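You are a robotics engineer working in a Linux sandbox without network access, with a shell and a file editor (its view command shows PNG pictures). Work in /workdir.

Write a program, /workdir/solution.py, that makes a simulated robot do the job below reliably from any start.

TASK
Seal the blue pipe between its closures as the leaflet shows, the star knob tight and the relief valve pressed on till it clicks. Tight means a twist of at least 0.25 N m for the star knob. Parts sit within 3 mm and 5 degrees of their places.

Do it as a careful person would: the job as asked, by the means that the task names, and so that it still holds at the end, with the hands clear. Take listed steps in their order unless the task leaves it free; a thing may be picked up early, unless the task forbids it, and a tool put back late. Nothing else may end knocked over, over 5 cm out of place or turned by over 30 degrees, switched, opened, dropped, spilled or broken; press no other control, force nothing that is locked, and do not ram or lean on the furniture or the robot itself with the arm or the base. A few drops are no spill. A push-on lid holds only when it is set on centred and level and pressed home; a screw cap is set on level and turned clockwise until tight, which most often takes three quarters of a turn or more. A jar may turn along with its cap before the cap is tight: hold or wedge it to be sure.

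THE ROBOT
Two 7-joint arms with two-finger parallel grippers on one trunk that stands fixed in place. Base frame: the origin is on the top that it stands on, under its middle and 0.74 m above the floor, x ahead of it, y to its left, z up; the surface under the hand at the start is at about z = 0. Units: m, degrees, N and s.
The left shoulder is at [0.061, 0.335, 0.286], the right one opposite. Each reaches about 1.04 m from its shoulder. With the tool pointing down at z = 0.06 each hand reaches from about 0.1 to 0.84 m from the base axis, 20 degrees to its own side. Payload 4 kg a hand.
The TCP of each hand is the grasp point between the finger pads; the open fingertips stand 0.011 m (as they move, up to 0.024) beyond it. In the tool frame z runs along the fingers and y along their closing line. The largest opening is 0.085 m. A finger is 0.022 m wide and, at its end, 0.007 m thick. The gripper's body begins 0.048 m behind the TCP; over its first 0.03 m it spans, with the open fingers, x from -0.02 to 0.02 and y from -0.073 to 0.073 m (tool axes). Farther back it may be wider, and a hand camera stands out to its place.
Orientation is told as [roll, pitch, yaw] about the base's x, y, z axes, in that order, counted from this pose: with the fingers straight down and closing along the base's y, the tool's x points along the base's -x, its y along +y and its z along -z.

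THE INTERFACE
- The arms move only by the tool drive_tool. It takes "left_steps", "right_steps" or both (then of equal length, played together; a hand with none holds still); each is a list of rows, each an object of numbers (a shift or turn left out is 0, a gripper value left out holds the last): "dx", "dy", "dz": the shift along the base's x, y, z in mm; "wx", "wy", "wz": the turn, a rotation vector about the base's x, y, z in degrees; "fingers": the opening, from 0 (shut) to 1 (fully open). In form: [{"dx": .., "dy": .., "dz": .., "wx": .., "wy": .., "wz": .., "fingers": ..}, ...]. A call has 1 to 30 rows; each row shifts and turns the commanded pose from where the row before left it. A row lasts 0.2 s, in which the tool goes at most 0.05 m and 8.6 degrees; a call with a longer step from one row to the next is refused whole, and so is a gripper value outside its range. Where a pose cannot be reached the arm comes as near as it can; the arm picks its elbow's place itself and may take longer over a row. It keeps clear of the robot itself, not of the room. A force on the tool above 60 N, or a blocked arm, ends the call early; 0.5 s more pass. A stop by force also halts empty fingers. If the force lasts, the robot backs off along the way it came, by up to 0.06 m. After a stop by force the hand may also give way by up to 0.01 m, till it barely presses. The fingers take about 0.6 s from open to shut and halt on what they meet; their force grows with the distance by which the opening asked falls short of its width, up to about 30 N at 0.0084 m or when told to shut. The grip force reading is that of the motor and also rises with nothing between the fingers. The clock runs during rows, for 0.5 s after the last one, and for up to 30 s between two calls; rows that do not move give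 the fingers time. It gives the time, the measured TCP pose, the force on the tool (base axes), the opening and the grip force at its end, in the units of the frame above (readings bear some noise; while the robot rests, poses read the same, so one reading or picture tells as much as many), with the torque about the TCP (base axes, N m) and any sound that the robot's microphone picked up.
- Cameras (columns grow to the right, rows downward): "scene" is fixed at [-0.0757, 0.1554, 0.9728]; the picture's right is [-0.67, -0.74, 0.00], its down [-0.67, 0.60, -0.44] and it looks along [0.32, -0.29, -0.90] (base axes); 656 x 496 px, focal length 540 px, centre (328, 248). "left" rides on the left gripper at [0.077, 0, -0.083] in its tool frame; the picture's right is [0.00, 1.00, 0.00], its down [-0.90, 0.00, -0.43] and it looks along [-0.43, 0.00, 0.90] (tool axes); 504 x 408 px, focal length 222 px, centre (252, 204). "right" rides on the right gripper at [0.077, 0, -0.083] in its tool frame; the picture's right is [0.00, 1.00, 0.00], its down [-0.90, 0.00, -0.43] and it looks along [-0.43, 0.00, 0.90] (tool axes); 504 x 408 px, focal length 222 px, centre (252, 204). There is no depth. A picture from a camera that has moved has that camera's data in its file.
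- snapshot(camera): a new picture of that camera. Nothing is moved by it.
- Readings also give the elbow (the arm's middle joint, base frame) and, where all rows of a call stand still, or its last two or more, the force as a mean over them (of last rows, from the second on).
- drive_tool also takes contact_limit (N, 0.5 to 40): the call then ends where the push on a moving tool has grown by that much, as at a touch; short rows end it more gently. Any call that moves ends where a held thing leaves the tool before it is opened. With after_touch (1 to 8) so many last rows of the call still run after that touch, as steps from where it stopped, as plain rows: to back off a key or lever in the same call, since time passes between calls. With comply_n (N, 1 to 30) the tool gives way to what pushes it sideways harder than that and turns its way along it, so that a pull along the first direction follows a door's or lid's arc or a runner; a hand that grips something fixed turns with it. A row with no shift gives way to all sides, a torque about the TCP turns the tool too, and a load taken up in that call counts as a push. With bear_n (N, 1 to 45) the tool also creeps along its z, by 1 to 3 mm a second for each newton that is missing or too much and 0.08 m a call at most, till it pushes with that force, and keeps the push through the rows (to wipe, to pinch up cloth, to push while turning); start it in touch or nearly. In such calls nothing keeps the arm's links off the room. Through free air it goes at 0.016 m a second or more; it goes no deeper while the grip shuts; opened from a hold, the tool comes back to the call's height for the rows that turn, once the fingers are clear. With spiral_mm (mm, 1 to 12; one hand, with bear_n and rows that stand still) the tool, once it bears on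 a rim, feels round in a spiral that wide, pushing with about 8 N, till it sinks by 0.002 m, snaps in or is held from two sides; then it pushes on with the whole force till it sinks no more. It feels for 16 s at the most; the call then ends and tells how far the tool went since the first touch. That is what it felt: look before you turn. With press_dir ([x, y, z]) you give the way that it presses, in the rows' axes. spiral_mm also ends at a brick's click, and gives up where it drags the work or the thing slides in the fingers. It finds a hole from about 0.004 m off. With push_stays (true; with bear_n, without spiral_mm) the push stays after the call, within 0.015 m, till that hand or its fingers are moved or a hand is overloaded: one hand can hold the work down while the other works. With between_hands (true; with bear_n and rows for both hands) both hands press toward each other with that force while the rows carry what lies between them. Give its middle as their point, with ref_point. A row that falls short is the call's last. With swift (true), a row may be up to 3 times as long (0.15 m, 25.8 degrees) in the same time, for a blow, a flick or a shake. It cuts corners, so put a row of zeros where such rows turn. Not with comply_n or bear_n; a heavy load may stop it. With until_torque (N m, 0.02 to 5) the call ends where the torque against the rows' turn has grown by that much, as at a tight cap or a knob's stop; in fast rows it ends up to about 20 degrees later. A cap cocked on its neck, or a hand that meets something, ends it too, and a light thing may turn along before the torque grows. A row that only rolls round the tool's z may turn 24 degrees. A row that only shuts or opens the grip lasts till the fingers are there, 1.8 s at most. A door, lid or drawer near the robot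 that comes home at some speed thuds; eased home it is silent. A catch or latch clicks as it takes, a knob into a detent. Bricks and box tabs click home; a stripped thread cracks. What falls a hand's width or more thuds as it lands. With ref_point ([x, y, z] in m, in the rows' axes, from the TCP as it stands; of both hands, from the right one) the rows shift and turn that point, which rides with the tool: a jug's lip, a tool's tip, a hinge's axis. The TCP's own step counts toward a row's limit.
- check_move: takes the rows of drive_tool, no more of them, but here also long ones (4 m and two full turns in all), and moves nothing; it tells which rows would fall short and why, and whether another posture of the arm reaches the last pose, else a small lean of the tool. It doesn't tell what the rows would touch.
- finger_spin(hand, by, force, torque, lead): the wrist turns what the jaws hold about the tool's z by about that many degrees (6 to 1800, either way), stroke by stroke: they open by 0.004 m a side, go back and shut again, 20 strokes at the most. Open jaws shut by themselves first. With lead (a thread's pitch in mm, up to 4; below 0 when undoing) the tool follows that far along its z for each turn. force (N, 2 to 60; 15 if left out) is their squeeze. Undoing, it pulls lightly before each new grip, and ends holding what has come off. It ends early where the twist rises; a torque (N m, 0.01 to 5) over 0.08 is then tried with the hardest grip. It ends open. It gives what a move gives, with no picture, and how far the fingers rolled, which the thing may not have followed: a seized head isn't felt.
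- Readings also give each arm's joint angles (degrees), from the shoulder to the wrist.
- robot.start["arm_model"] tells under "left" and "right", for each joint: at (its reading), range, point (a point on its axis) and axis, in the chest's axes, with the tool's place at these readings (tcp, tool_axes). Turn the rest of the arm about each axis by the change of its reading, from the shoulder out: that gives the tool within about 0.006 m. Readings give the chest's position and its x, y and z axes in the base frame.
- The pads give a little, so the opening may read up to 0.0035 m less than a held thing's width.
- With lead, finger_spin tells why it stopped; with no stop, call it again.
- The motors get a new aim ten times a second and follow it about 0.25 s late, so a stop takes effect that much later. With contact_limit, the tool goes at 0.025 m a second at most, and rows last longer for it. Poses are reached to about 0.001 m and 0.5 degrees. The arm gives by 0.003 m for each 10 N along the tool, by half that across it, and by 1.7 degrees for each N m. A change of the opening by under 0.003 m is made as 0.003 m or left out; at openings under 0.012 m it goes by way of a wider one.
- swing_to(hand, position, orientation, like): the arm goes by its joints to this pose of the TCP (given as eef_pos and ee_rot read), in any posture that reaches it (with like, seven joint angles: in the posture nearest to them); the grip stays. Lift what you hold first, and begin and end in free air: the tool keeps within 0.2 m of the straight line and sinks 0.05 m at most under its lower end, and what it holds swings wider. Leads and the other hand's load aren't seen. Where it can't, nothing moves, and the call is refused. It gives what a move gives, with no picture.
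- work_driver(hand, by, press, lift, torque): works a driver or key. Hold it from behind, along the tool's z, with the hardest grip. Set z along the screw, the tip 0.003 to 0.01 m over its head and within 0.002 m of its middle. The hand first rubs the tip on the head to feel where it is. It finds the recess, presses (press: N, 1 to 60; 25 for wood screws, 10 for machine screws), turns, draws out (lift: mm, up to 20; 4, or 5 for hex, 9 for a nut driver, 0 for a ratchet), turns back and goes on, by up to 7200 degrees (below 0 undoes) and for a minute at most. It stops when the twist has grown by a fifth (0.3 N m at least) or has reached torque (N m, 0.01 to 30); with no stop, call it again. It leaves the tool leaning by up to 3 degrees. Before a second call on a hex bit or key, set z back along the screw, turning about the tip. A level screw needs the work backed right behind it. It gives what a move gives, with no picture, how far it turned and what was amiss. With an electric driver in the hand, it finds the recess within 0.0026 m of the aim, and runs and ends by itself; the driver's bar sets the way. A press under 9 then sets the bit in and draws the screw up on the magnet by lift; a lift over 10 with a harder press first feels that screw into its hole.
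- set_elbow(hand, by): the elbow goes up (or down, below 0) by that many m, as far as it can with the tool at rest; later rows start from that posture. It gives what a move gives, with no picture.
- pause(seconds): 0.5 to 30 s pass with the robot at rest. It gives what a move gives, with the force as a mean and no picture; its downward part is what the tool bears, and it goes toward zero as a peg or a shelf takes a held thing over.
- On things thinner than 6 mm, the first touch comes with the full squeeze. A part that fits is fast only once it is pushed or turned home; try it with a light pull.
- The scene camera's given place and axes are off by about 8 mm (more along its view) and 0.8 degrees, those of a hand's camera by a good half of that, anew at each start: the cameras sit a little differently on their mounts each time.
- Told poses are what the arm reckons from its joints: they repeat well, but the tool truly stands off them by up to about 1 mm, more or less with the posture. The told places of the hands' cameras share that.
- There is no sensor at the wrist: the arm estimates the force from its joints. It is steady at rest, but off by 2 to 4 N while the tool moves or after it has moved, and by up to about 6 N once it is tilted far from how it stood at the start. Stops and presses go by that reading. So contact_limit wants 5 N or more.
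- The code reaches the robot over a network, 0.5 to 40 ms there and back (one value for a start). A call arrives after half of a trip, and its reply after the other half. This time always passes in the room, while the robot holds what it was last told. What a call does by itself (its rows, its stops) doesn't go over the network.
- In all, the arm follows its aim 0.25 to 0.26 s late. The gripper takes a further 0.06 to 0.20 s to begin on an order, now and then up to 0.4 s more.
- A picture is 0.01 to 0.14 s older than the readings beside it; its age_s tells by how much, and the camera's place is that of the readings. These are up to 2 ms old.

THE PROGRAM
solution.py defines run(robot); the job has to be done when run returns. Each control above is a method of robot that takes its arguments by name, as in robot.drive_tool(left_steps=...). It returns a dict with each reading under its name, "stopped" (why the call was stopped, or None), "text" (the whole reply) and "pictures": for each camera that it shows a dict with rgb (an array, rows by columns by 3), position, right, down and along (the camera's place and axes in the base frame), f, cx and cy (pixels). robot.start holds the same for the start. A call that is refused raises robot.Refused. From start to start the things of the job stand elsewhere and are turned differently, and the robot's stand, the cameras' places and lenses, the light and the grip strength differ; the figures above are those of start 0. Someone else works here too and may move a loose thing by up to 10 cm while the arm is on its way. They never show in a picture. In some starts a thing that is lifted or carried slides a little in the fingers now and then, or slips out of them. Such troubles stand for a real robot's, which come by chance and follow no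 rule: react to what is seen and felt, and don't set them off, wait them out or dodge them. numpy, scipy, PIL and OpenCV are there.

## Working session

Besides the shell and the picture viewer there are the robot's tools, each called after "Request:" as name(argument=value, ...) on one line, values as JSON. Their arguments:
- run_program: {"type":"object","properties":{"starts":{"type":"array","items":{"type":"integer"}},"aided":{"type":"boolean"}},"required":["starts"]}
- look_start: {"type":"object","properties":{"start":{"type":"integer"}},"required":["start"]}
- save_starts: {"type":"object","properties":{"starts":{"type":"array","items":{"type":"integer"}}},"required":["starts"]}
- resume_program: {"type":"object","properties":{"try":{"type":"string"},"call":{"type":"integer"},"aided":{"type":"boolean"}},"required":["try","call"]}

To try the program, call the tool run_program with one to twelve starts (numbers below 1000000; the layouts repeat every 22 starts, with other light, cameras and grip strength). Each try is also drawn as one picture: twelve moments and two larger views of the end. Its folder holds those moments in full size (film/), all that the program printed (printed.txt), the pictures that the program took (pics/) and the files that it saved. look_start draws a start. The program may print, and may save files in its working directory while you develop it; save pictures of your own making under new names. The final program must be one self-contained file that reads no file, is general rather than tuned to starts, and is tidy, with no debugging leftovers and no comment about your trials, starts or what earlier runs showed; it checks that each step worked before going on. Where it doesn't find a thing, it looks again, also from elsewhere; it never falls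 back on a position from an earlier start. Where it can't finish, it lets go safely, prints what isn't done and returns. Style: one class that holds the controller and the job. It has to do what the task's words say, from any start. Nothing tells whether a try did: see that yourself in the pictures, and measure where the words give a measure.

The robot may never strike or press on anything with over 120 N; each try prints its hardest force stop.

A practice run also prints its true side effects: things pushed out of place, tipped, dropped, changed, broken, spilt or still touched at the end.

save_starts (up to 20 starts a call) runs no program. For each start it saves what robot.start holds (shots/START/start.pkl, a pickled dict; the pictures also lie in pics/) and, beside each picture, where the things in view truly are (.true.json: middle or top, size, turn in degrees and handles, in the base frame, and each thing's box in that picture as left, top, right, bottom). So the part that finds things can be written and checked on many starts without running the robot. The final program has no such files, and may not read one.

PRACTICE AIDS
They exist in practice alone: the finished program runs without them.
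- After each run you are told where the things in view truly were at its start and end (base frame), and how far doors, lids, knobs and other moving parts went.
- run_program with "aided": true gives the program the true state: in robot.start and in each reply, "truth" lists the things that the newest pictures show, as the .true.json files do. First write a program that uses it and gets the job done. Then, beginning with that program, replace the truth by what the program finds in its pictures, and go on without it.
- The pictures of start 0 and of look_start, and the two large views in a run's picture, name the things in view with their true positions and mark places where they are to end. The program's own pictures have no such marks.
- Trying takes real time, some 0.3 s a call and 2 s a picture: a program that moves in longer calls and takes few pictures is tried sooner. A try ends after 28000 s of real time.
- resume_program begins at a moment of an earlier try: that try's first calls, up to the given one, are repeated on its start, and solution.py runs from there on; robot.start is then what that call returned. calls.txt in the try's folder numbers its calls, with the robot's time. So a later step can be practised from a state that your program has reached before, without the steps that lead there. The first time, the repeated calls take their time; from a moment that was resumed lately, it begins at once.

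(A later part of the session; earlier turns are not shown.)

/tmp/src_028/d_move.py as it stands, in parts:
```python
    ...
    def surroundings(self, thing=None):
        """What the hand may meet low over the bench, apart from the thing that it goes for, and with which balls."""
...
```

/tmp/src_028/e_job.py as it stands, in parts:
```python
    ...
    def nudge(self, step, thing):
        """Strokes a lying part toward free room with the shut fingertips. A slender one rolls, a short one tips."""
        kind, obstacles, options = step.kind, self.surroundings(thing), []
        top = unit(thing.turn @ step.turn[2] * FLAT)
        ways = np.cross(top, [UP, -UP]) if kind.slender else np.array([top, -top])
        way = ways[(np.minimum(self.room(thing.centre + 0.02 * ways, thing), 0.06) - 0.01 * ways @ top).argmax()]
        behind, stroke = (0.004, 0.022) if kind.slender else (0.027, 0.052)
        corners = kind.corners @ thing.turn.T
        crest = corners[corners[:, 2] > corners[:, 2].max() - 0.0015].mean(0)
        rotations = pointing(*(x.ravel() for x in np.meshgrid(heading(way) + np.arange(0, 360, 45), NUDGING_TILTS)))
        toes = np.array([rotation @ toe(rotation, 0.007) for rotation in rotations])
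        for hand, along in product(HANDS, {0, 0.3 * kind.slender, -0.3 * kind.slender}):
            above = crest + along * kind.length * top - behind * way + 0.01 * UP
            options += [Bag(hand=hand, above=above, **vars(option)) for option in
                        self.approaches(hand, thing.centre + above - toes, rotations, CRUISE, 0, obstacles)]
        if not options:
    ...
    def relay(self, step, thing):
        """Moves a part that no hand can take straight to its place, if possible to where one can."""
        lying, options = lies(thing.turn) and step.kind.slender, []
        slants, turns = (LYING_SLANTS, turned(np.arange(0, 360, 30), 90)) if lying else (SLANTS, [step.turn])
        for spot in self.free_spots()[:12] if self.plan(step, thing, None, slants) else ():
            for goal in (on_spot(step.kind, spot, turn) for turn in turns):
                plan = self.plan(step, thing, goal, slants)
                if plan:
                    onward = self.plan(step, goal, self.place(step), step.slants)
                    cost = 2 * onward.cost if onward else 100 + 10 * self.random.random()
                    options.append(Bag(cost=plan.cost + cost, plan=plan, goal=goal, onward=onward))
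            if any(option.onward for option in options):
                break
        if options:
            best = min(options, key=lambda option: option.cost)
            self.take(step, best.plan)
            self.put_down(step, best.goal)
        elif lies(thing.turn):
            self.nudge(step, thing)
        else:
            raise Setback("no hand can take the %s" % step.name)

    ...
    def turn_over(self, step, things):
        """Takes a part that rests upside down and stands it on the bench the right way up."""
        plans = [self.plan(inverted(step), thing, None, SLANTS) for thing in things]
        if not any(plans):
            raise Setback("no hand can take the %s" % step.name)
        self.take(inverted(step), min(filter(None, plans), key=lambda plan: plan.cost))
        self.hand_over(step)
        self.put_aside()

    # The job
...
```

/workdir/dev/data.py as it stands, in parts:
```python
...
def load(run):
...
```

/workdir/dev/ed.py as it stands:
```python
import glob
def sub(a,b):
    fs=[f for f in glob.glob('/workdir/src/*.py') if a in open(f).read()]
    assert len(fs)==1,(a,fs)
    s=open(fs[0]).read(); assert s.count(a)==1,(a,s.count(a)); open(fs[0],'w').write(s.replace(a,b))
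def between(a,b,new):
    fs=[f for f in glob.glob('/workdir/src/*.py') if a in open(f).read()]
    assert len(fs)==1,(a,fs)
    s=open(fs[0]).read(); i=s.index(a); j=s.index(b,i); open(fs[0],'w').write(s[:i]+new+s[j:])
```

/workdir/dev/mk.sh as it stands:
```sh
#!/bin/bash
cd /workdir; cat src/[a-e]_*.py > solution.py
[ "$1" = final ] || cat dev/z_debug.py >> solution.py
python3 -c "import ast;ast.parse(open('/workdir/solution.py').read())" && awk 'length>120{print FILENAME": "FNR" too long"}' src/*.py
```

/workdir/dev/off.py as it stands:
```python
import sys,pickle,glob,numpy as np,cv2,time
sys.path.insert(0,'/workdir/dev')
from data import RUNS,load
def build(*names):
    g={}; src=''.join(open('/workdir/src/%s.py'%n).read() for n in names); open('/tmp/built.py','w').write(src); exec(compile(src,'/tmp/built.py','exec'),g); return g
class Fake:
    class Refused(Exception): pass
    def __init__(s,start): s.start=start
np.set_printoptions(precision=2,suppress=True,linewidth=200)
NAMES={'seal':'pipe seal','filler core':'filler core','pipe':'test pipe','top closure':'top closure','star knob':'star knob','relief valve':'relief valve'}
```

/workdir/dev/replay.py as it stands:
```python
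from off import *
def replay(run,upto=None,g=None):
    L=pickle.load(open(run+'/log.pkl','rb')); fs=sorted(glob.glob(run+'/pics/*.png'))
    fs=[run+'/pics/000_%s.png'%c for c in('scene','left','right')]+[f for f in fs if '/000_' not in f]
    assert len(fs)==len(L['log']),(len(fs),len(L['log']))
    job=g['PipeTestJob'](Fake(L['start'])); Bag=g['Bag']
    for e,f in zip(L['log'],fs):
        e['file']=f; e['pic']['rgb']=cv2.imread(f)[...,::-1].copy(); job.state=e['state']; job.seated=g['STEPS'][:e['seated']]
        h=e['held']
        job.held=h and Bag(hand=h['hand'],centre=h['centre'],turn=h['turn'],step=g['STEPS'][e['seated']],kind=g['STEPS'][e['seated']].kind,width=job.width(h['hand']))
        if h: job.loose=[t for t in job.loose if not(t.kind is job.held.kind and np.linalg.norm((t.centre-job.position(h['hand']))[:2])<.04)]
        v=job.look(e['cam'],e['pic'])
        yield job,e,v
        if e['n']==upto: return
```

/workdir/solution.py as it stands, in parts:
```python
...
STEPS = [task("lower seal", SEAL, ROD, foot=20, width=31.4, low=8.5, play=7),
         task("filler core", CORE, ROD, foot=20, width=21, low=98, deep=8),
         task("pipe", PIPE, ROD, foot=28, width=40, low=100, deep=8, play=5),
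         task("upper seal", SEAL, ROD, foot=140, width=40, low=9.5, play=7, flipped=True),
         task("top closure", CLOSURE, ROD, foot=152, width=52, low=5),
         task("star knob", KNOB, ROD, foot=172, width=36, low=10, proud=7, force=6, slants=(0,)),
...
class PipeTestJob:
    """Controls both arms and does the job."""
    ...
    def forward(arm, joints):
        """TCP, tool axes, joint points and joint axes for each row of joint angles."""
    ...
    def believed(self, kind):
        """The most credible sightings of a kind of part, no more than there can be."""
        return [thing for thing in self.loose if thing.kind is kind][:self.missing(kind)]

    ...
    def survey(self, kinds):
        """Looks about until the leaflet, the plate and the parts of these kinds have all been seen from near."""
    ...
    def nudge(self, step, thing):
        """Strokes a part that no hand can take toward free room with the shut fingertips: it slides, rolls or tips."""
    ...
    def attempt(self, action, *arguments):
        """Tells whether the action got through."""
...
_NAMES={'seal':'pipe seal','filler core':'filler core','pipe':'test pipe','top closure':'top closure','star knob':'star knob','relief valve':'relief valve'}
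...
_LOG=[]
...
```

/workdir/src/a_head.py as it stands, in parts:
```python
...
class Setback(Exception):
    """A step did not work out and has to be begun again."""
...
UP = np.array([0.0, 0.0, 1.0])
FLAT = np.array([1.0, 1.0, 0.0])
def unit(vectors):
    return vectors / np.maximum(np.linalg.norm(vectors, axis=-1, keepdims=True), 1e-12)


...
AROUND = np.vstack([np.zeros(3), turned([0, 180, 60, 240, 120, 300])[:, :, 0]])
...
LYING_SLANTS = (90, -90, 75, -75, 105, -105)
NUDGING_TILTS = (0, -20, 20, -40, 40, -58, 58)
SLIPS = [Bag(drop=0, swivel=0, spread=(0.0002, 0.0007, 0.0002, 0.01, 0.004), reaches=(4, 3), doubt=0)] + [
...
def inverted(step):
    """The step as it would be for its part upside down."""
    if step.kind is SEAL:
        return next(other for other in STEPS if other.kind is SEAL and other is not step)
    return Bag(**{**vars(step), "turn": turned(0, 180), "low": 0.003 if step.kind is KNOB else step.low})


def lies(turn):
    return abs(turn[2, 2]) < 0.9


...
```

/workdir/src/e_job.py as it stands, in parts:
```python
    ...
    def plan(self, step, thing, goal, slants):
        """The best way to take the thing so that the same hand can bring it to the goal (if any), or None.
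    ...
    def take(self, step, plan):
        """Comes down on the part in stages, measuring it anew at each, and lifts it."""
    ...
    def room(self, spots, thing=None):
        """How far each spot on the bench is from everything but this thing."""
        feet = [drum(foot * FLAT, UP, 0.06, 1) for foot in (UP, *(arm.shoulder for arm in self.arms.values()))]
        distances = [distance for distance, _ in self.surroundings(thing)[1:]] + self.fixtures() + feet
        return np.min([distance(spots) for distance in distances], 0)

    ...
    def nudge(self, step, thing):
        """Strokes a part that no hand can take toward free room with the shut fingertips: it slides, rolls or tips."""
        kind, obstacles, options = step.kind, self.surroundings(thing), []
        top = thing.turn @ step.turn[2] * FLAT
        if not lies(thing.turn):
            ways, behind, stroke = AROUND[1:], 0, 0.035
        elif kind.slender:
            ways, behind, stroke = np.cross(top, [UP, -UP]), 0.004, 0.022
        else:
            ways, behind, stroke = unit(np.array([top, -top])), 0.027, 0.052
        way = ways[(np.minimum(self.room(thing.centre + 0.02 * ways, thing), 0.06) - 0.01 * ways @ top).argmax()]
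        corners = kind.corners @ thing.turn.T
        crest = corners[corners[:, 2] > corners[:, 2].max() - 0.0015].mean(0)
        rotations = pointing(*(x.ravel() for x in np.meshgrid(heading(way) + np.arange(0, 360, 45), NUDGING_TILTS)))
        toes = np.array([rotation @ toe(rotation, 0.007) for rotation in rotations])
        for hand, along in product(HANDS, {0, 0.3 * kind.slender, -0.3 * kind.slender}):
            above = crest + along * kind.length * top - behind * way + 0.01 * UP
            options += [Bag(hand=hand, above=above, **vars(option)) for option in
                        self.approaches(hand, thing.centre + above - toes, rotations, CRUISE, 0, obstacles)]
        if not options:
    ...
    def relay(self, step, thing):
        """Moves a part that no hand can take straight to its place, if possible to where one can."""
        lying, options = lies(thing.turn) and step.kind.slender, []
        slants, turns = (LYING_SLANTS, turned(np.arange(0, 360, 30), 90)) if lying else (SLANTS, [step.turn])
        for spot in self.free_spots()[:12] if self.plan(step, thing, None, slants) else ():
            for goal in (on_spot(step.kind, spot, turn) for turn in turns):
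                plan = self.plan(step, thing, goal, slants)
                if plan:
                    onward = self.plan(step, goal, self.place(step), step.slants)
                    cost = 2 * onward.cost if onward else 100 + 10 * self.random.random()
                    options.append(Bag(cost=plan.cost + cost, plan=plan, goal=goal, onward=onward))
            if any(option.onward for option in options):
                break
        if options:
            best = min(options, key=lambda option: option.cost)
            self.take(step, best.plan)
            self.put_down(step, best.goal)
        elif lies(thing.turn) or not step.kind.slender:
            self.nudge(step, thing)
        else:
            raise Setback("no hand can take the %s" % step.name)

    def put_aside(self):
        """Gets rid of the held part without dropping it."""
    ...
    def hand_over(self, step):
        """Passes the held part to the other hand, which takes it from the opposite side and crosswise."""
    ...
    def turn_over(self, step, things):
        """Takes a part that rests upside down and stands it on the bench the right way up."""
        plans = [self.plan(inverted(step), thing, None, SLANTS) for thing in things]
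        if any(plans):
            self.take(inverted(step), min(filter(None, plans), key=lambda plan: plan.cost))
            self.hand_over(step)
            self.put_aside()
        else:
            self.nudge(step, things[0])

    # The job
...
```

Request:
resume_program(try="029_start12", call=322, aided=true)

```text
start 12: the program ran to its end; ended at 1220 s after 380 calls; force stops 0; side effects: pt knob on the floor; picture: runs/030_start12/film.png
truly, at the start (base frame, m): bottom closure middle [0.189, 0.069, 0.094], turned 90.0 degrees; pipe seal middle [0.014, 0.101, 0.008], turned -106.0 degrees; filler core middle [0.233, 0.279, 0.065], turned -76.0 degrees; test pipe middle [-0.037, 0.206, 0.06], turned -48.0 degrees; pipe seal middle [0.185, -0.053, 0.008], turned -97.0 degrees; top closure middle [0.042, -0.233, 0.01], turned -78.0 degrees; star knob middle [0.175, -0.165, 0.012], turned 61.0 degrees; relief valve middle [0.318, -0.186, 0.02], turned -118.0 degrees; leaflet middle [0.428, 0.105, 0.133], turned -79.0 degrees; core peg middle [0.233, 0.279, 0.016], turned -76.0 degrees; reagent bottle middle [0.54, -0.39, 0.078], turned -105.0 degrees
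truly, at the end (base frame, m): bottom closure middle [0.189, 0.069, 0.094], turned 90.0 degrees; pipe seal middle [0.189, 0.047, 0.028], turned 179.0 degrees; test pipe middle [0.189, 0.047, 0.088], turned -153.0 degrees; top closure middle [0.19, 0.047, 0.162], turned -153.0 degrees; star knob middle [-0.244, -0.683, -0.728], turned 19.0 degrees; relief valve middle [0.318, -0.186, 0.02], turned -118.0 degrees
  -477.3  337. ] [-6.8, 13.9, 114.7] F [-2.5, 1.1, -0.1] w 85.1 0.0 
   1192.3 r swing_to dev6 -> [ 186.2 -494.9  344.8] [-0.1, 29.9, 176.4] F [-1.4, 0.7, 1.1] w 85.1 0.0 
   LOOK 161 right 0.4s noplate [(0.0, 0.0)]
         peg[233. 278.] p0 q0.95 l0.15 u1.8 | *valve[ 316. -193.] p0 q0.89 l0.15 u2.8 e[-2.2 -6.6 -0. ]
   LOOK 162 scene 0.5s plate q0.62 s0.91 u22.7 [174.7  56.5] yaw90.5 e[-14.3 -12.5  -0.5]
         *peg[233. 278.] p0 q0.95 l0.15 u1.8 | *valve[ 316. -193.] p0 q0.89 l0.15 u2.8 e[-2.2 -6.6 -0. ]
   1198.3 r swing_to dev3 -> [-126.5 -690.3  344.8] [-0.2, 30.0, 69.3] F [-0.5, 1.1, 0.4] w 85.1 0.0 
   LOOK 163 right 0.7s noplate [(0.0, 0.0)]
         peg[233. 278.] p0 q0.95 l0.15 u1.8 | valve[ 316. -193.] p0 q0.89 l0.15 u2.8
   LOOK 164 scene 0.4s plate q0.67 s0.91 u22.7 [174.5  56.3] yaw90.8 e[-14.5 -12.7  -0.5]
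         *peg[233. 278.] p0 q0.95 l0.15 u1.8 | *valve[ 316. -193.] p0 q0.89 l0.15 u2.8 e[-2.2 -6.6 -0. ]
   1202.9 l swing_to dev2 -> [286.6 470.6 277.3] [18.5, 9.2, 128.2] F [-0.8, 1.4, 1.1] w 85.1 0.1 
   1206.2 l swing_to dev4 -> [202.1 649.3 263.8] [5.1, -9.9, -153.5] F [-0.5, 1.3, 0.8] w 85.1 0.1 
   1209.6 l swing_to dev4 -> [  7.6 763.4 279.8] [-14.2, 2.8, -74.2] F [-1.0, 0.5, 0.9] w 85.1 0.1 
   1213.0 l swing_to dev5 -> [-238.1  755.7  338.8] [0.3, 29.9, 4.1] F [-3.0, 1.4, 1.2] w 85.1 0.1 
   LOOK 165 left 0.5s noplate [(0.0, 0.0)]
         peg[233. 278.] p0 q0.95 l0.15 u1.8 | valve[ 316. -193.] p0 q0.89 l0.15 u2.8
   LOOK 166 scene 0.3s plate q0.55 s0.91 u22.7 [175.1  56.4] yaw90.6 e[-13.9 -12.6  -0.5]
         *peg[233. 278.] p0 q0.95 l0.15 u1.8 | *valve[ 316. -193.] p0 q0.89 l0.15 u2.8 e[-2.2 -6.6 -0. ]
   1216.4 l swing_to dev3 -> [-324.5  472.9  336.5] [-1.8, 32.5, 57.0] F [-0.2, 2.2, 1.3] w 85.1 0.0 
   1218.7 l swing_to dev1 -> [-225.1  256.8  338.6] [0.1, 29.9, 113.1] F [1.3, 2.1, 0.7] w 85.1 0.0 
   LOOK 167 left 0.5s plate q0.82 s0.83 u4.5 [190.1  67.6] yaw90.7 e[ 1.1 -1.4 -0.5]
         *peg[233. 278.] p0 q0.95 l0.15 u1.8 | valve[ 316. -193.] p0 q0.89 l0.15 u2.8
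   LOOK 168 scene 0.3s plate q0.69 s0.91 u22.7 [174.4  56.1] yaw90.8 e[-14.6 -12.9  -0.5]
         *peg[233. 278.] p0 q0.95 l0.15 u1.8 | *valve[ 316. -193.] p0 q0.89 l0.15 u2.8 e[-2.2 -6.6 -0. ]
Setback: the star knob, the base plate or the leaflet is not to be found
   LOOK 169 scene 0.3s plate q0.69 s0.91 u22.7 [174.3  56.1] yaw90.8 e[-14.7 -12.9  -0.5]
         *peg[233. 278.] p0 q0.95 l0.15 u1.8 | *valve[ 316. -193.] p0 q0.89 l0.15 u2.8 e[-2.2 -6.6 -0. ]
```

```bash
cd /workdir; grep -v "^         " runs/030_start12/printed.txt | head -70 | cut -c1-230
```

```text
   LOOK 1 scene 0.6s plate q0.64 s0.79 u26.2 [174.3  56.5] yaw90.6 e[-14.7 -12.5  -0.5]
   LOOK 2 left 0.8s noplate [(0.47, 0.37)]
   LOOK 3 right 0.2s plate q0.62 s0.48 u8.7 [184.2  61.4] yaw90.8 e[-4.8 -7.6 -0.5]
STEP star knob 489.4
    492.1 l swing_to dev1 -> [ -65.7 -156.3  323.9] [0.1, -1.4, 85.8] F [-0.9, -0.4, -0.1] w 57.7 0.1 
    496.4 l swing_to dev0 -> [ 64.3 -88.8 295.7] [-14.9, 4.5, 166.5] F [-1.3, 0.0, -0.5] w 57.7 0.0 
    500.6 l swing_to dev0 -> [164.    8.5 288.6] [-0.2, 30.0, -111.5] F [-1.0, -0.9, 0.2] w 57.7 0.1 
   LOOK 4 left 0.7s plate q0.82 s0.94 u1.8 [190.2  66.9] yaw90.2 e[ 1.2 -2.1 -0.5]
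    502.6 r swing_to dev0 -> [ 362.8 -410.   369.3] [0.2, -0.1, 55.5] F [0.6, -0.3, -1.5] w 57.7 0.1 
    505.9 l swing_to dev2 -> [128.1 -83.  300.8] [-6.0, 14.4, -168.4] F [-0.6, 1.5, -0.5] w 57.7 0.1 
    509.1 l swing_to dev3 -> [  72.1 -169.9  342.4] [-0.1, 15.2, 135.8] F [-0.5, 2.3, -0.7] w 57.7 0.0 
   LOOK 5 left 0.8s plate q0.74 s0.76 u3.5 [189.3  69.8] yaw89.7 e[ 0.3  0.8 -0.5]
   LOOK 6 scene 0.5s noplate [(0.0, 0.0)]
    513.5 l swing_to dev2 -> [254.3 217.6 392.6] [-11.7, 1.7, -176.4] F [-0.7, -0.2, -0.6] w 57.7 0.1 
    515.3 l swing_to dev0 -> [146.5 113.8 501.6] [-12.4, 23.5, 117.3] F [0.5, 0.8, 0.3] w 57.7 0.1 
    517.1 l swing_to dev1 -> [-31.  163.3 623.7] [-44.8, 35.6, 41.7] F [1.5, 2.7, 2.0] w 57.7 0.0 
    520.1 l swing_to dev5 -> [-229.9  289.   640.1] [24.5, 32.1, 74.4] F [-2.1, -1.0, -1.6] w 57.7 0.0 
    523.4 l swing_to dev7 -> [-263.   543.5  699.6] [39.6, -19.2, 70.1] F [-5.2, -1.1, -0.9] w 57.7 0.1 
    525.4 l swing_to dev13 -> [-279.3  277.5  474.1] [4.3, -6.7, 136.8] F [-1.4, -0.1, 0.1] w 57.7 0.1 
    527.5 l swing_to dev7 -> [-60.1 141.6 337.9] [0.1, 30.1, -173.2] F [-0.7, 2.0, 0.5] w 57.7 0.0 
   LOOK 7 left 0.6s plate q0.81 s0.93 u2.6 [188.5  66.3] yaw90.4 e[-0.5 -2.7 -0.5]
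   LOOK 8 scene 0.5s plate q0.57 s0.91 u22.7 [175.  56.] yaw90.7 e[-14.  -13.   -0.5]
    531.7 r swing_to dev5 -> [ 159.  -449.5  338.5] [0.1, 29.9, -0.3] F [0.4, -0.5, -0.6] w 57.7 0.0 
   LOOK 9 right 0.7s noplate [(0.46, 0.31)]
   LOOK 10 scene 0.5s plate q0.50 s0.91 u22.7 [175.8  56.4] yaw89.9 e[-13.2 -12.6  -0.5]
    536.8 r swing_to dev2 -> [ 240.6 -388.5  311.9] [17.3, 4.3, 67.1] F [-0.8, -0.5, 0.1] w 57.7 0.1 
    540.4 r swing_to dev5 -> [ 309.9 -305.9  303.7] [-1.2, -11.9, 131.6] F [-1.8, 0.3, -0.3] w 57.7 0.1 
    544.0 r swing_to dev8 -> [ 358.  -208.9  313.1] [-17.9, 5.9, -166.4] F [1.0, 0.1, -1.8] w 57.7 0.2 
    547.6 r swing_to dev11 -> [ 384.4 -108.2  338.3] [0.0, 29.8, -103.8] F [1.1, -0.2, -2.7] w 57.7 0.0 
   LOOK 11 right 0.3s plate q0.68 s0.92 u2.8 [187.8  67.4] yaw90.7 e[-1.2 -1.6 -0.5]
   LOOK 12 scene 0.9s plate q0.46 s0.91 u22.7 [176.1  56. ] yaw90.3 e[-12.9 -13.   -0.5]
    551.1 l swing_to dev4 -> [-187.3  106.4  292. ] [-7.1, 18.3, 148.6] F [1.2, 0.5, -0.6] w 57.7 0.1 
    554.2 l swing_to dev1 -> [-270.7 -141.5  337.6] [-0.3, 29.8, 109.8] F [-0.8, 0.4, 0.8] w 57.7 0.1 
   LOOK 13 left 0.7s noplate [(0.59, 0.11)]
   LOOK 14 scene 0.7s plate q0.52 s0.91 u22.7 [176.3  55.9] yaw89.8 e[-12.7 -13.1  -0.5]
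    558.2 r swing_to dev15 -> [ 405.9 -394.5  338.3] [-0.1, 30.3, -134.9] F [1.8, 0.9, -2.0] w 57.7 0.1 
   LOOK 15 right 0.3s plate q0.78 s0.43 u10.2 [183.7  69.8] yaw90.3 e[-5.3  0.8 -0.5]
   LOOK 16 scene 0.3s plate q0.50 s0.91 u22.7 [176.6  55.8] yaw89.7 e[-12.4 -13.2  -0.5]
    564.0 l swing_to dev0 -> [-261.1  204.5  338.5] [0.0, 29.8, 175.9] F [0.3, 0.4, 0.2] w 57.7 0.0 
   LOOK 17 left 0.8s plate q0.78 s0.55 u6.9 [187.7  65.4] yaw90.5 e[-1.3 -3.6 -0.5]
   LOOK 18 scene 0.3s plate q0.65 s0.91 u22.7 [174.4  55.9] yaw90.9 e[-14.6 -13.1  -0.5]
    567.6 r swing_to dev0 -> [ 475.8 -103.6  328.8] [2.1, 36.8, -101.8] F [1.3, -0.2, -1.4] w 57.7 0.1 
    570.0 r swing_to dev1 -> [290.8 208.4 310.9] [0.1, 45.2, -73.7] F [-0.4, -0.3, -1.6] w 57.7 0.0 
   LOOK 19 right 0.4s plate q0.85 s0.18 u11.8 [194.7  65. ] yaw91.2 e[ 5.7 -4.  -0.5]
   LOOK 20 scene 0.4s plate q0.70 s0.91 u22.7 [174.2  55.9] yaw90.9 e[-14.8 -13.1  -0.5]
    574.4 r swing_to dev5 -> [ 111.3 -140.6  338.5] [-0.1, 30.0, 10.3] F [-0.9, 1.0, 0.1] w 57.7 0.0 
   LOOK 21 right 0.4s noplate [(0.67, 0.15)]
   LOOK 22 scene 0.4s plate q0.72 s0.91 u22.7 [174.3  55.9] yaw90.8 e[-14.7 -13.1  -0.5]
    577.9 r swing_to dev1 -> [-163.  -203.9  358.1] [4.7, 28.3, 54.1] F [0.7, 0.9, 1.0] w 57.7 0.0 
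    580.1 r swing_to dev1 -> [-201.5 -541.   338.2] [0.0, 29.7, 92.8] F [-0.8, 1.5, 1.4] w 57.7 0.0 
   LOOK 23 right 0.9s noplate [(0.0, 0.0)]
   LOOK 24 scene 0.3s plate q0.72 s0.91 u22.7 [174.2  55.9] yaw90.9 e[-14.8 -13.1  -0.5]
  PLAN star knob [-127.9 -602.3   17. ] none None
    582.6 r drive 1x{'fingers': 1.0}  -> [-201.5 -540.9  338.7] [0.0, 29.8, 92.7] F [-0.3, 1.6, 1.3] w 85.1 0.1 
    585.4 r swing_to dev0 -> [-174.3 -229.1  313.2] [-8.7, 14.0, 20.4] F [-1.9, -0.4, 0.0] w 85.1 0.1 
    587.7 r swing_to dev2 -> [  74.9 -137.2  302. ] [-7.2, -2.1, -48.9] F [0.3, -1.3, -0.2] w 85.1 0.0 
    590.2 r swing_to dev1 -> [ 243.7 -215.8  309.5] [-4.4, -2.6, -126.9] F [-0.5, -0.4, -1.5] w 85.1 0.2 
    592.4 r swing_to dev4 -> [ 286.9 -416.9  312.1] [-2.7, -2.5, 154.7] F [-2.4, 0.4, 1.2] w 85.1 0.1 
    594.9 r swing_to dev8 -> [ 142.  -588.8  309.9] [-1.3, -2.0, 76.5] F [-0.3, 0.2, 0.7] w 85.1 0.0 
    597.5 r swing_to dev24 -> [-104.9 -581.9  304.7] [-0.1, -0.3, -2.1] F [0.3, -1.9, -1.7] w 85.1 0.2 
   LOOK 25 right 1.3s noplate [(0.0, 0.0)]
    599.5 r drive 1x{'fingers': 1.0}  -> [-104.4 -582.2  304.8] [-0.1, -0.2, -2.0] F [0.0, -2.0, -1.5] w 85.1 0.1 
    601.0 r drive 5x{'dx': 0.93, 'dy': -1.48, 'dz': -26.96, 'wx': 0.02, 'wy': 0.04, 'wz': 0.03}  -> [-100.5 -588.5  169.2] [0.1, 0.1, -1.8] F [-0.2, 1.2, -0.3] w 85.1 0.0 
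   LOOK 26 right 0.8s noplate [(0.0, 0.0)]
    603.3 r drive 1x{'fingers': 0.0}  -> [-100.2 -588.9  169.7] [0.0, 0.1, -1.9] F [-0.1, 0.4, 0.4] w 0.0 27.9 
    604.6 r drive 4x{'dx': -1.26, 'dy': 0.5, 'dz': -24.93, 'wy': -0.02, 'wz': 0.01}  -> [-105.  -587.1   69.9] [0.1, 0.1, -1.9] F [0.4, 0.2, 0.9] w 0.0 27.8 
      joints [-109.1   25.5   17.7  131.6  -17.7   25.   -40.6]
    606.5 r drive 7x{'dx': -0.04, 'dy': 0.03, 'dz': -1.99} {'contact_limit': 5} -> [-105.1 -587.4   56.3] [0.0, 0.1, -1.9] F [0.7, -0.5, -0.8] w 0.0 27.7 
    607.2 r drive 1x{'dz': -2.0}  -> [-105.4 -587.3   54.4] [0.0, 0.1, -1.9] F [0.9, -1.0, -1.7] w 0.0 27.8 
    613.1 r drive 27x{'dx': -1.41, 'dy': -1.32}  -> [-142.8 -621.8   54.5] [0.0, 0.1, -1.9] F [0.3, 0.5, -1.5] w 0.0 28.3 
```

```bash
cd /workdir; grep -n "knob\[" runs/030_start12/printed.txt | head -8 | cut -c1-230; grep -n "TRUTH\|Setback" runs/030_start12/printed.txt | head; cd dev; python3 - <<'E'
import glob,cv2,numpy as np,pickle
L=pickle.load(open('/workdir/runs/030_start12/log.pkl','rb'))['log']
for e in L[:30]:
    print(e['n'],[(x['centre'],x.get('tilt')) for x in e['truth'] or [] if 'knob' in x['name']])
f=[x for x in sorted(glob.glob('/workdir/runs/030_start12/pics/*.png')) if '/000_' not in x]
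print(len(f),f[:3])
E
```

```text
74:         peg[237. 276.] p0 q0.93 l0.15 u1.9 | valve[ 326. -181.] p0 q0.75 l0.15 u3.9 | *knob[-128. -602.] p89 q0.64 l0.15 u1.9 e[116.1  80.7 745. ]
76:         *peg[237. 276.] p0 q0.93 l0.15 u1.9 | *valve[ 326. -181.] p0 q0.75 l0.15 u3.9 e[8.2 4.9 0. ] | knob[-128. -602.] p89 q0.64 l0.15 u1.9
86:         peg[237. 276.] p0 q0.93 l0.15 u1.9 | valve[ 326. -181.] p0 q0.75 l0.15 u3.9 | *knob[-123. -610.] p89 q0.52 l0.15 u1.6 e[120.7  72.9 745. ]
90:         peg[237. 276.] p0 q0.93 l0.15 u1.9 | valve[ 326. -181.] p0 q0.75 l0.15 u3.9 | *knob[-129. -607.] p89 q0.36 l0.15 u1.1 e[115.2  75.6 745. ]
190:         *peg[236. 276.] p0 q0.93 l0.15 u2.2 | *valve[ 320. -183.] p0 q0.85 l0.15 u2.6 e[ 2.3  3.2 -0. ] | *knob[-29. 781.] p85 q0.70 l0.15 u44.2
207:         peg[236. 276.] p0 q0.93 l0.15 u2.2 | valve[ 320. -183.] p0 q0.85 l0.15 u2.6 | *knob[ -1. 876.] p52 q0.55 l0.04 u2.7
209:         *peg[236. 276.] p0 q0.93 l0.15 u2.2 | *valve[ 320. -183.] p0 q0.85 l0.15 u2.6 e[ 2.3  3.2 -0. ] | knob[ -1. 876.] p52 q0.55 l0.04 u2.7
354:         *peg[233. 279.] p0 q0.94 l0.15 u2.0 | *valve[ 322. -184.] p0 q0.81 l0.15 u1.9 e[ 3.7  1.8 -0. ] | *knob[-18. 784.] p52 q0.52 l0.00 u45.5 e[ 225.8 1466.9  743.8]
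103:  TRUTH [('star knob', [-0.244, -0.683, -0.728], 180)]
220:Setback: the star knob is not where it was
336:Setback: the star knob, the base plate or the leaflet is not to be found
448:Setback: the star knob is not where it was
560:Setback: the star knob, the base plate or the leaflet is not to be found
1 []
2 []
3 []
4 []
5 []
6 []
7 [([-0.244, -0.683, -0.728], 180)]
8 [([-0.244, -0.683, -0.728], 180)]
9 [([-0.244, -0.683, -0.728], 180)]
10 [([-0.244, -0.683, -0.728], 180)]
11 [([-0.244, -0.683, -0.728], 180)]
12 [([-0.244, -0.683, -0.728], 180)]
13 [([-0.244, -0.683, -0.728], 180)]
14 [([-0.244, -0.683, -0.728], 180)]
15 [([-0.244, -0.683, -0.728], 180)]
16 [([-0.244, -0.683, -0.728], 180)]
17 [([-0.244, -0.683, -0.728], 180)]
18 [([-0.244, -0.683, -0.728], 180)]
19 [([-0.244, -0.683, -0.728], 180)]
20 [([-0.244, -0.683, -0.728], 180)]
21 [([-0.244, -0.683, -0.728], 180)]
22 [([-0.244, -0.683, -0.728], 180)]
23 [([-0.244, -0.683, -0.728], 180)]
24 [([-0.244, -0.683, -0.728], 180)]
25 [([-0.244, -0.683, -0.728], 180)]
26 [([-0.244, -0.683, -0.728], 180)]
27 [([-0.244, -0.683, -0.728], 180)]
28 [([-0.244, -0.683, -0.728], 180)]
29 [([-0.244, -0.683, -0.728], 180)]
30 [([-0.244, -0.683, -0.728], 180)]
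169 ['/workdir/runs/030_start12/pics/364_scene.png', '/workdir/runs/030_start12/pics/365_left.png', '/workdir/runs/030_start12/pics/366_right.png']
```

```bash
cd /workdir/dev; cat > q5.py <<'E'
from replay import *
g=build('a_head','b_robot','c_see','d_move','e_job'); globals().update(g)
run,upto,si=sys.argv[1],int(sys.argv[2]),int(sys.argv[3])
step=STEPS[si]
for job,e,v in replay('/workdir/runs/'+run,upto,g):
    if e['seated']==si: job.fallen=[step.kind]
print([ (t.kind.name,t.centre.round(3),round(t.error,4)) for t in job.loose])
thing=job.believed(step.kind)[0]
def stop(hand,path,*a):
    tcp,tool=job.forward(job.arms[hand],path)[:2]; print(hand,tcp[0],tool[0][:,2]); raise SystemExit
job.clear_way=stop
job.nudge(step,thing)
E
python3 q5.py 029_start12 106 5; python3 q5.py 029_start30 107 5
cat > z_drag.py <<'E'

# ---- test: drag flat parts
_old_assemble=PipeTestJob.assemble
def _tr(name): return [(x['centre'],x.get('tilt')) for x in _LOG[-1]['truth'] or [] if x['name']==_NAMES[name]]
def _assemble(s,step):
    for k in (0,3,4,5):
        st=STEPS[k]; s.survey([st.kind])
        t=[t for t in s.believed(st.kind) if t.turn[2]@st.turn[2]>0.5][0]
        print('  TRUTH before',st.name,t.centre*1000)
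        s.attempt(s.nudge,st,t); print('  TRUTH after',_tr(st.kind.name))
    raise SystemExit
PipeTestJob.assemble=_assemble
_run2=_run
def _run(robot):
    try: _run2(robot)
    except SystemExit: pass
E
./mk.sh; cat z_drag.py >> ../solution.py
```

```text
[('star knob', array([ 0.07, -0.02,  0.01]), np.float64(0.0025)), ('peg', array([0.23, 0.28, 0.  ]), np.float64(0.0019)), ('relief valve', array([ 0.32, -0.19,  0.02]), np.float64(0.0016))]
[('peg', array([0.14, 0.08, 0.  ]), np.float64(0.0018)), ('star knob', array([0.05, 0.05, 0.02]), np.float64(0.0018)), ('relief valve', array([ 0.18, -0.26,  0.02]), np.float64(0.0022))]Traceback (most recent call last):
  File "/workdir/dev/q5.py", line 12, in <module>
    job.nudge(step,thing)
    ~~~~~~~~~^^^^^^^^^^^^
  File "/tmp/built.py", line 1501, in nudge
    raise Setback("no hand gets to the %s" % step.name)
Setback: no hand gets to the star knob
Traceback (most recent call last):
  File "/workdir/dev/q5.py", line 12, in <module>
    job.nudge(step,thing)
    ~~~~~~~~~^^^^^^^^^^^^
  File "/tmp/built.py", line 1501, in nudge
    raise Setback("no hand gets to the %s" % step.name)
Setback: no hand gets to the star knob
```

Request:
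run_program(starts=[12], aided=true)

```text
start 12: the program ran to its end; ended at 280 s after 153 calls; force stops 0; side effects: pt seal low on the floor; picture: runs/031_start12/film.png
truly, at the start (base frame, m): bottom closure middle [0.189, 0.069, 0.094], turned 90.0 degrees; pipe seal middle [0.014, 0.101, 0.008], turned -106.0 degrees; filler core middle [0.233, 0.279, 0.065], turned -76.0 degrees; test pipe middle [-0.037, 0.206, 0.06], turned -48.0 degrees; pipe seal middle [0.185, -0.053, 0.008], turned -97.0 degrees; top closure middle [0.042, -0.233, 0.01], turned -78.0 degrees; star knob middle [0.175, -0.165, 0.012], turned 61.0 degrees; relief valve middle [0.318, -0.186, 0.02], turned -118.0 degrees; leaflet middle [0.428, 0.105, 0.133], turned -79.0 degrees; core peg middle [0.233, 0.279, 0.016], turned -76.0 degrees; reagent bottle middle [0.54, -0.39, 0.078], turned -105.0 degrees
truly, at the end (base frame, m): bottom closure middle [0.189, 0.069, 0.094], turned 90.0 degrees; pipe seal middle [-0.31, 0.355, -0.732], turned -128.0 degrees; test pipe middle [-0.037, 0.206, 0.06], turned -48.0 degrees; pipe seal middle [0.186, -0.051, 0.008], turned -103.0 degrees; top closure middle [0.024, -0.203, 0.01], turned -79.0 degrees; star knob middle [0.159, -0.193, 0.012], turned 61.0 degrees; relief valve middle [0.318, -0.186, 0.02], turned -118.0 degrees; leaflet middle [0.428, 0.105, 0.133], turned -79.0 degrees
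': -0.07, 'dz': -26.94, 'wz': -0.02}  -> [ 176.1 -165.4  156.9] [0.0, 0.0, -164.9] F [-0.3, 1.2, -0.1] w 85.1 0.1 
   LOOK 45 left 0.4s plate q0.76 s0.28 u7.2 [189.6  69.2] yaw90.5 e[ 0.6  0.2 -0.5]
         *seal[186. -51.] p180 q0.90 l0.15 u1.3 e[ 0.4  0.1 -0. ] | *closure[  24. -203.] p0 q0.91 l0.15 u2.2 e[ 0.1  0.4 -0. ] | core[233. 278.] p0 q0.86 l0.15 u1.8 | *knob[ 176. -165.] p0 q0.85 l0.15 u1.2 e[ 0.5  0.3 -0.5] | peg[233. 278.] p0 q0.76 l0.15 u2.0 | pipe[-36. 207.] p0 q0.73 l0.15 u1.6 | *valve[ 318. -187.] p0 q0.60 l0.15 u1.8 e[ 0.2 -0.6 -0. ] | seal[387. 663.] p90 q0.50 l0.03 u59.7
    265.6 l drive 1x{'fingers': 0.0}  -> [ 176.1 -165.4  157.3] [0.0, 0.0, -164.9] F [-0.2, 1.2, -0.1] w 0.0 28.3 
    266.9 l drive 4x{'dx': -0.14, 'dy': 0.18, 'dz': -25.08, 'wz': -0.03}  -> [ 175.6 -164.7   56.7] [-0.1, 0.0, -165.4] F [-0.1, -0.6, 0.9] w 0.0 28.9 
      joints [ 76.6  43.4  -0.2  92.3   0.2  44.4 -91.5]
    268.9 l drive 7x{'dx': -0.01, 'dy': 0.01, 'dz': -1.96} {'contact_limit': 5} -> [ 175.7 -164.7   46.7] [-0.1, 0.0, -165.4] F [-0.7, 2.4, 0.7] w 0.0 29.2 ["stopped in row 7 (left hand): the force on the tool changed by as much as was asked; the commanded pose now lies on the row's line, as far along as the tool got"]
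    269.6 l drive 1x{'dz': -2.0}  -> [ 175.7 -164.8   46.7] [-0.1, 0.0, -165.4] F [-0.9, 3.4, 4.1] w 0.0 28.9 
    273.7 l drive 18x{'dx': -0.97, 'dy': -1.68}  -> [ 158.5 -195.    46.5] [-0.1, 0.1, -165.3] F [0.9, 1.6, 4.8] w 0.0 29.3 
    275.1 l drive 4x{'dz': 3.0}  -> [ 157.4 -194.8   56.6] [-0.1, 0.0, -165.4] F [-1.3, -0.5, -0.4] w 0.0 29.4 
    276.1 l drive 2x{'dx': 9.06, 'dy': 15.07, 'dz': 15.19}  -> [ 175.8 -164.9   87.2] [0.0, 0.0, -165.4] F [-0.5, 0.6, 0.5] w 0.0 28.8 
    278.4 l drive 9x{'dz': 19.12}  -> [ 176.  -164.3  259.8] [0.0, 0.0, -165.4] F [-1.0, 0.6, 0.4] w 0.0 28.2 
    279.7 l drive 1x{'fingers': 1.0}  -> [ 175.7 -164.6  258.7] [-0.1, 0.0, -165.4] F [-0.9, -0.5, -0.1] w 85.1 0.0 
   LOOK 46 left 1.0s plate q0.78 s0.86 u2.5 [189.2  69.2] yaw90.4 e[ 0.2  0.2 -0.5]
         *closure[  24. -202.] p0 q0.93 l0.15 u2.2 e[-0.1  0.7 -0. ] | *knob[ 159. -193.] p0 q0.92 l0.15 u1.6 e[-0.5  0.  -0.5] | *seal[186. -51.] p180 q0.89 l0.15 u1.6 e[ 0.1  0.3 -0. ] | core[233. 278.] p0 q0.86 l0.15 u1.8 | *valve[ 318. -186.] p0 q0.77 l0.15 u1.5 e[ 0.1 -0.4 -0. ] | peg[233. 278.] p0 q0.76 l0.15 u2.0 | *pipe[-36. 207.] p0 q0.73 l0.15 u1.6 e[0.5 0.9 0. ] | seal[387. 663.] p90 q0.50 l0.03 u59.7
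  TRUTH after [([0.159, -0.193, 0.012], 0)]
```

```bash
cd /workdir; cp /tmp/src_028/e_job.py /tmp/e_old.py; cd dev; python3 - <<'E'
from ed import *
sub('''        """Strokes a part that no hand can take toward free room with the shut fingertips: it slides, rolls or tips."""
        kind, obstacles, options = step.kind, self.surroundings(thing), []
        top = thing.turn @ step.turn[2] * FLAT
        if not lies(thing.turn):
            ways, behind, stroke = AROUND[1:], 0, 0.035
        elif kind.slender:
            ways, behind, stroke = np.cross(top, [UP, -UP]), 0.004, 0.022
        else:
            ways, behind, stroke = unit(np.array([top, -top])), 0.027, 0.052
        way = ways[(np.minimum(self.room(thing.centre + 0.02 * ways, thing), 0.06) - 0.01 * ways @ top).argmax()]
''','''        """Strokes a lying part toward free room with the shut fingertips. A slender one rolls, a short one tips."""
        kind, obstacles, options = step.kind, self.surroundings(thing), []
        top = unit(thing.turn @ step.turn[2] * FLAT)
        ways = np.cross(top, [UP, -UP]) if kind.slender else np.array([top, -top])
        way = ways[(np.minimum(self.room(thing.centre + 0.02 * ways, thing), 0.06) - 0.01 * ways @ top).argmax()]
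        behind, stroke = (0.004, 0.022) if kind.slender else (0.027, 0.052)
''')
sub('NUDGING_TILTS = (0, -20, 20, -40, 40, -58, 58)','NUDGING_TILTS = (0, -20, 20, -40, 40)')
sub('''        elif lies(thing.turn) or not step.kind.slender:
            self.nudge(step, thing)
''','''        elif lies(thing.turn):
            self.nudge(step, thing)
''')
sub('''        if any(plans):
            self.take(inverted(step), min(filter(None, plans), key=lambda plan: plan.cost))
            self.hand_over(step)
            self.put_aside()
        else:
            self.nudge(step, things[0])
''','''        if not any(plans):
            raise Setback("no hand can take the %s" % step.name)
        self.take(inverted(step), min(filter(None, plans), key=lambda plan: plan.cost))
        self.hand_over(step)
        self.put_aside()
''')
E
diff /tmp/e_old.py /workdir/src/e_job.py; cd /workdir; for r in runs/029_*; do echo == $r; grep -h "Setback\|LETGO\|ADOPT\|leant\|out of reach" $r/printed.txt | sed 's/.*HELD/HELD/' | cut -c1-200 | uniq -c; done
```

```text
122c122,123
<         wariness = 2 if kind is VALVE else 1  # Its shiny foot fades from the picture at grazing angles.
---
>         end_on = abs(unit(start - view.origin) @ tool @ held.turn[:, 2]) > 0.9
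>         wariness = 2 if end_on or kind is VALVE else 1  # Shiny sides fade from the picture at grazing angles.
371a373
>             self.check_way(hand, start + stroke * way, 0, obstacles)
378a381
>         self.drive(hand, position + 0.03 * UP)
== runs/029_start12
      2 Setback: the filler core does not go into its place
      1 LETGO upper seal way 243.09992978721036
      1 Setback: the seal slipped out of the hand
      1 Setback: the seal is not where it was
      5 Setback: something is in the way of the left hand
      1 LETGO star knob post 224.80110113560784
      1 Setback: the star knob slipped out of the hand
      7 Setback: no hand can take the star knob
== runs/029_start23
      1 LETGO pipe lift 118.98831378569335
      1 Setback: the pipe slipped out of the hand
      1 HELD q[0.51, 0.85, 0.84, 0.83, 0.87, 0.78, 0.86] s0.92 d[4.8 1.6 6.1] r[-1.2  0.8  0.7] e[-0.8  0.2  0.2] T2 ADOPT now e[-0.8  0.2  0.2] T2
      1 LETGO top closure lift 131.89999847431525
      1 Setback: the top closure slipped out of the hand
      1 LETGO relief valve way 229.96645161548844
      1 Setback: the relief valve slipped out of the hand
== runs/029_start24
      1 LETGO filler core post 231.49701693190445
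      1 Setback: the filler core slipped out of the hand
      1 LETGO pipe lift 123.8999930003869
      1 Setback: the pipe slipped out of the hand
      1 Setback: the top closure is not where it was
      1 LETGO top closure lift 182.0193766400073
      1 Setback: the top closure slipped out of the hand
      1 LETGO relief valve lift 70.29086083605786
      1 Setback: the relief valve slipped out of the hand
== runs/029_start26
      1 HELD q[0.55, 0.75, 0.75, 0.75, 0.8, 0.77, 0.77] s0.79 d[1.  0.  1.4] r[-0.1  2.6 -0. ] e[-1.5 -0.4 -0.8] ADOPT now e[-1.5 -0.4 -0.8]
      1 HELD q[0.57, 0.76, 0.73, 0.39, 0.74, 0.73, 0.62] s0.80 d[ 1.7 -0.1  0.4] r[0.1 2.6 0. ] e[-2.9 -0.6 -1. ] T2 ADOPT now e[-2.9 -0.6 -1. ] T2
      1 Setback: the top closure is not to be seen
      1 Setback: the top closure is not where it was
== runs/029_start28
      1 Setback: the seal is not where it was
      1 Setback: the seal slipped out of the hand
      1 HELD q[0.42, 0.61, 0.38, 0.24, 0.69, 0.7, 0.45] s0.88 d[-0.4  1.4 -0.1] r[ 0.6  4.8 -0.5] e[-0.9 -0.2 -0.6] T5 ADOPT now e[-0.9 -0.2 -0.6] T5
      1 HELD q[0.44, 0.8, 0.8, 0.79, 0.8, 0.48, 0.75] s0.84 d[-0.9  0.3  7.1] r[-0.5  0.4 -0.1] e[-0.2  0.8  1.6] ADOPT now e[-0.2  0.8  1.6]
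      1 HELD q[0.63, 0.87, 0.88, 0.73, 0.89, 0.92, 0.89] s0.88 d[2.7 0.1 4.2] r[-0.1  0.   0. ] e[-2.1  1.4 -1.7] T1 ADOPT now e[-2.1  1.4 -1.7] T1
      1 LETGO upper seal lift 157.79951324753264
      1 Setback: the seal slipped out of the hand
      1 LETGO relief valve post 228.61802748675746
      1 Setback: the relief valve slipped out of the hand
== runs/029_start30
      1 LETGO filler core post 217.0071764460975
      1 Setback: the filler core slipped out of the hand
      1 Setback: the filler core is not where it was
      1 HELD q[0.74, 0.81, 0.82, 0.61, 0.82, 0.73, 0.83] s0.88 d[ 0.2 -0.1  1.6] r[-0. -1.  0.] e[ 0.6  0.5 -2.3] ADOPT now e[ 0.6  0.5 -2.3]
      1 LETGO upper seal lift 52.50184454106652
      1 Setback: the seal slipped out of the hand
      1 LETGO top closure lift 170.7999461677922
      1 Setback: the top closure slipped out of the hand
      1 LETGO star knob post 221.10012542776317
      1 Setback: the star knob slipped out of the hand
      7 Setback: no hand gets to the star knob
```

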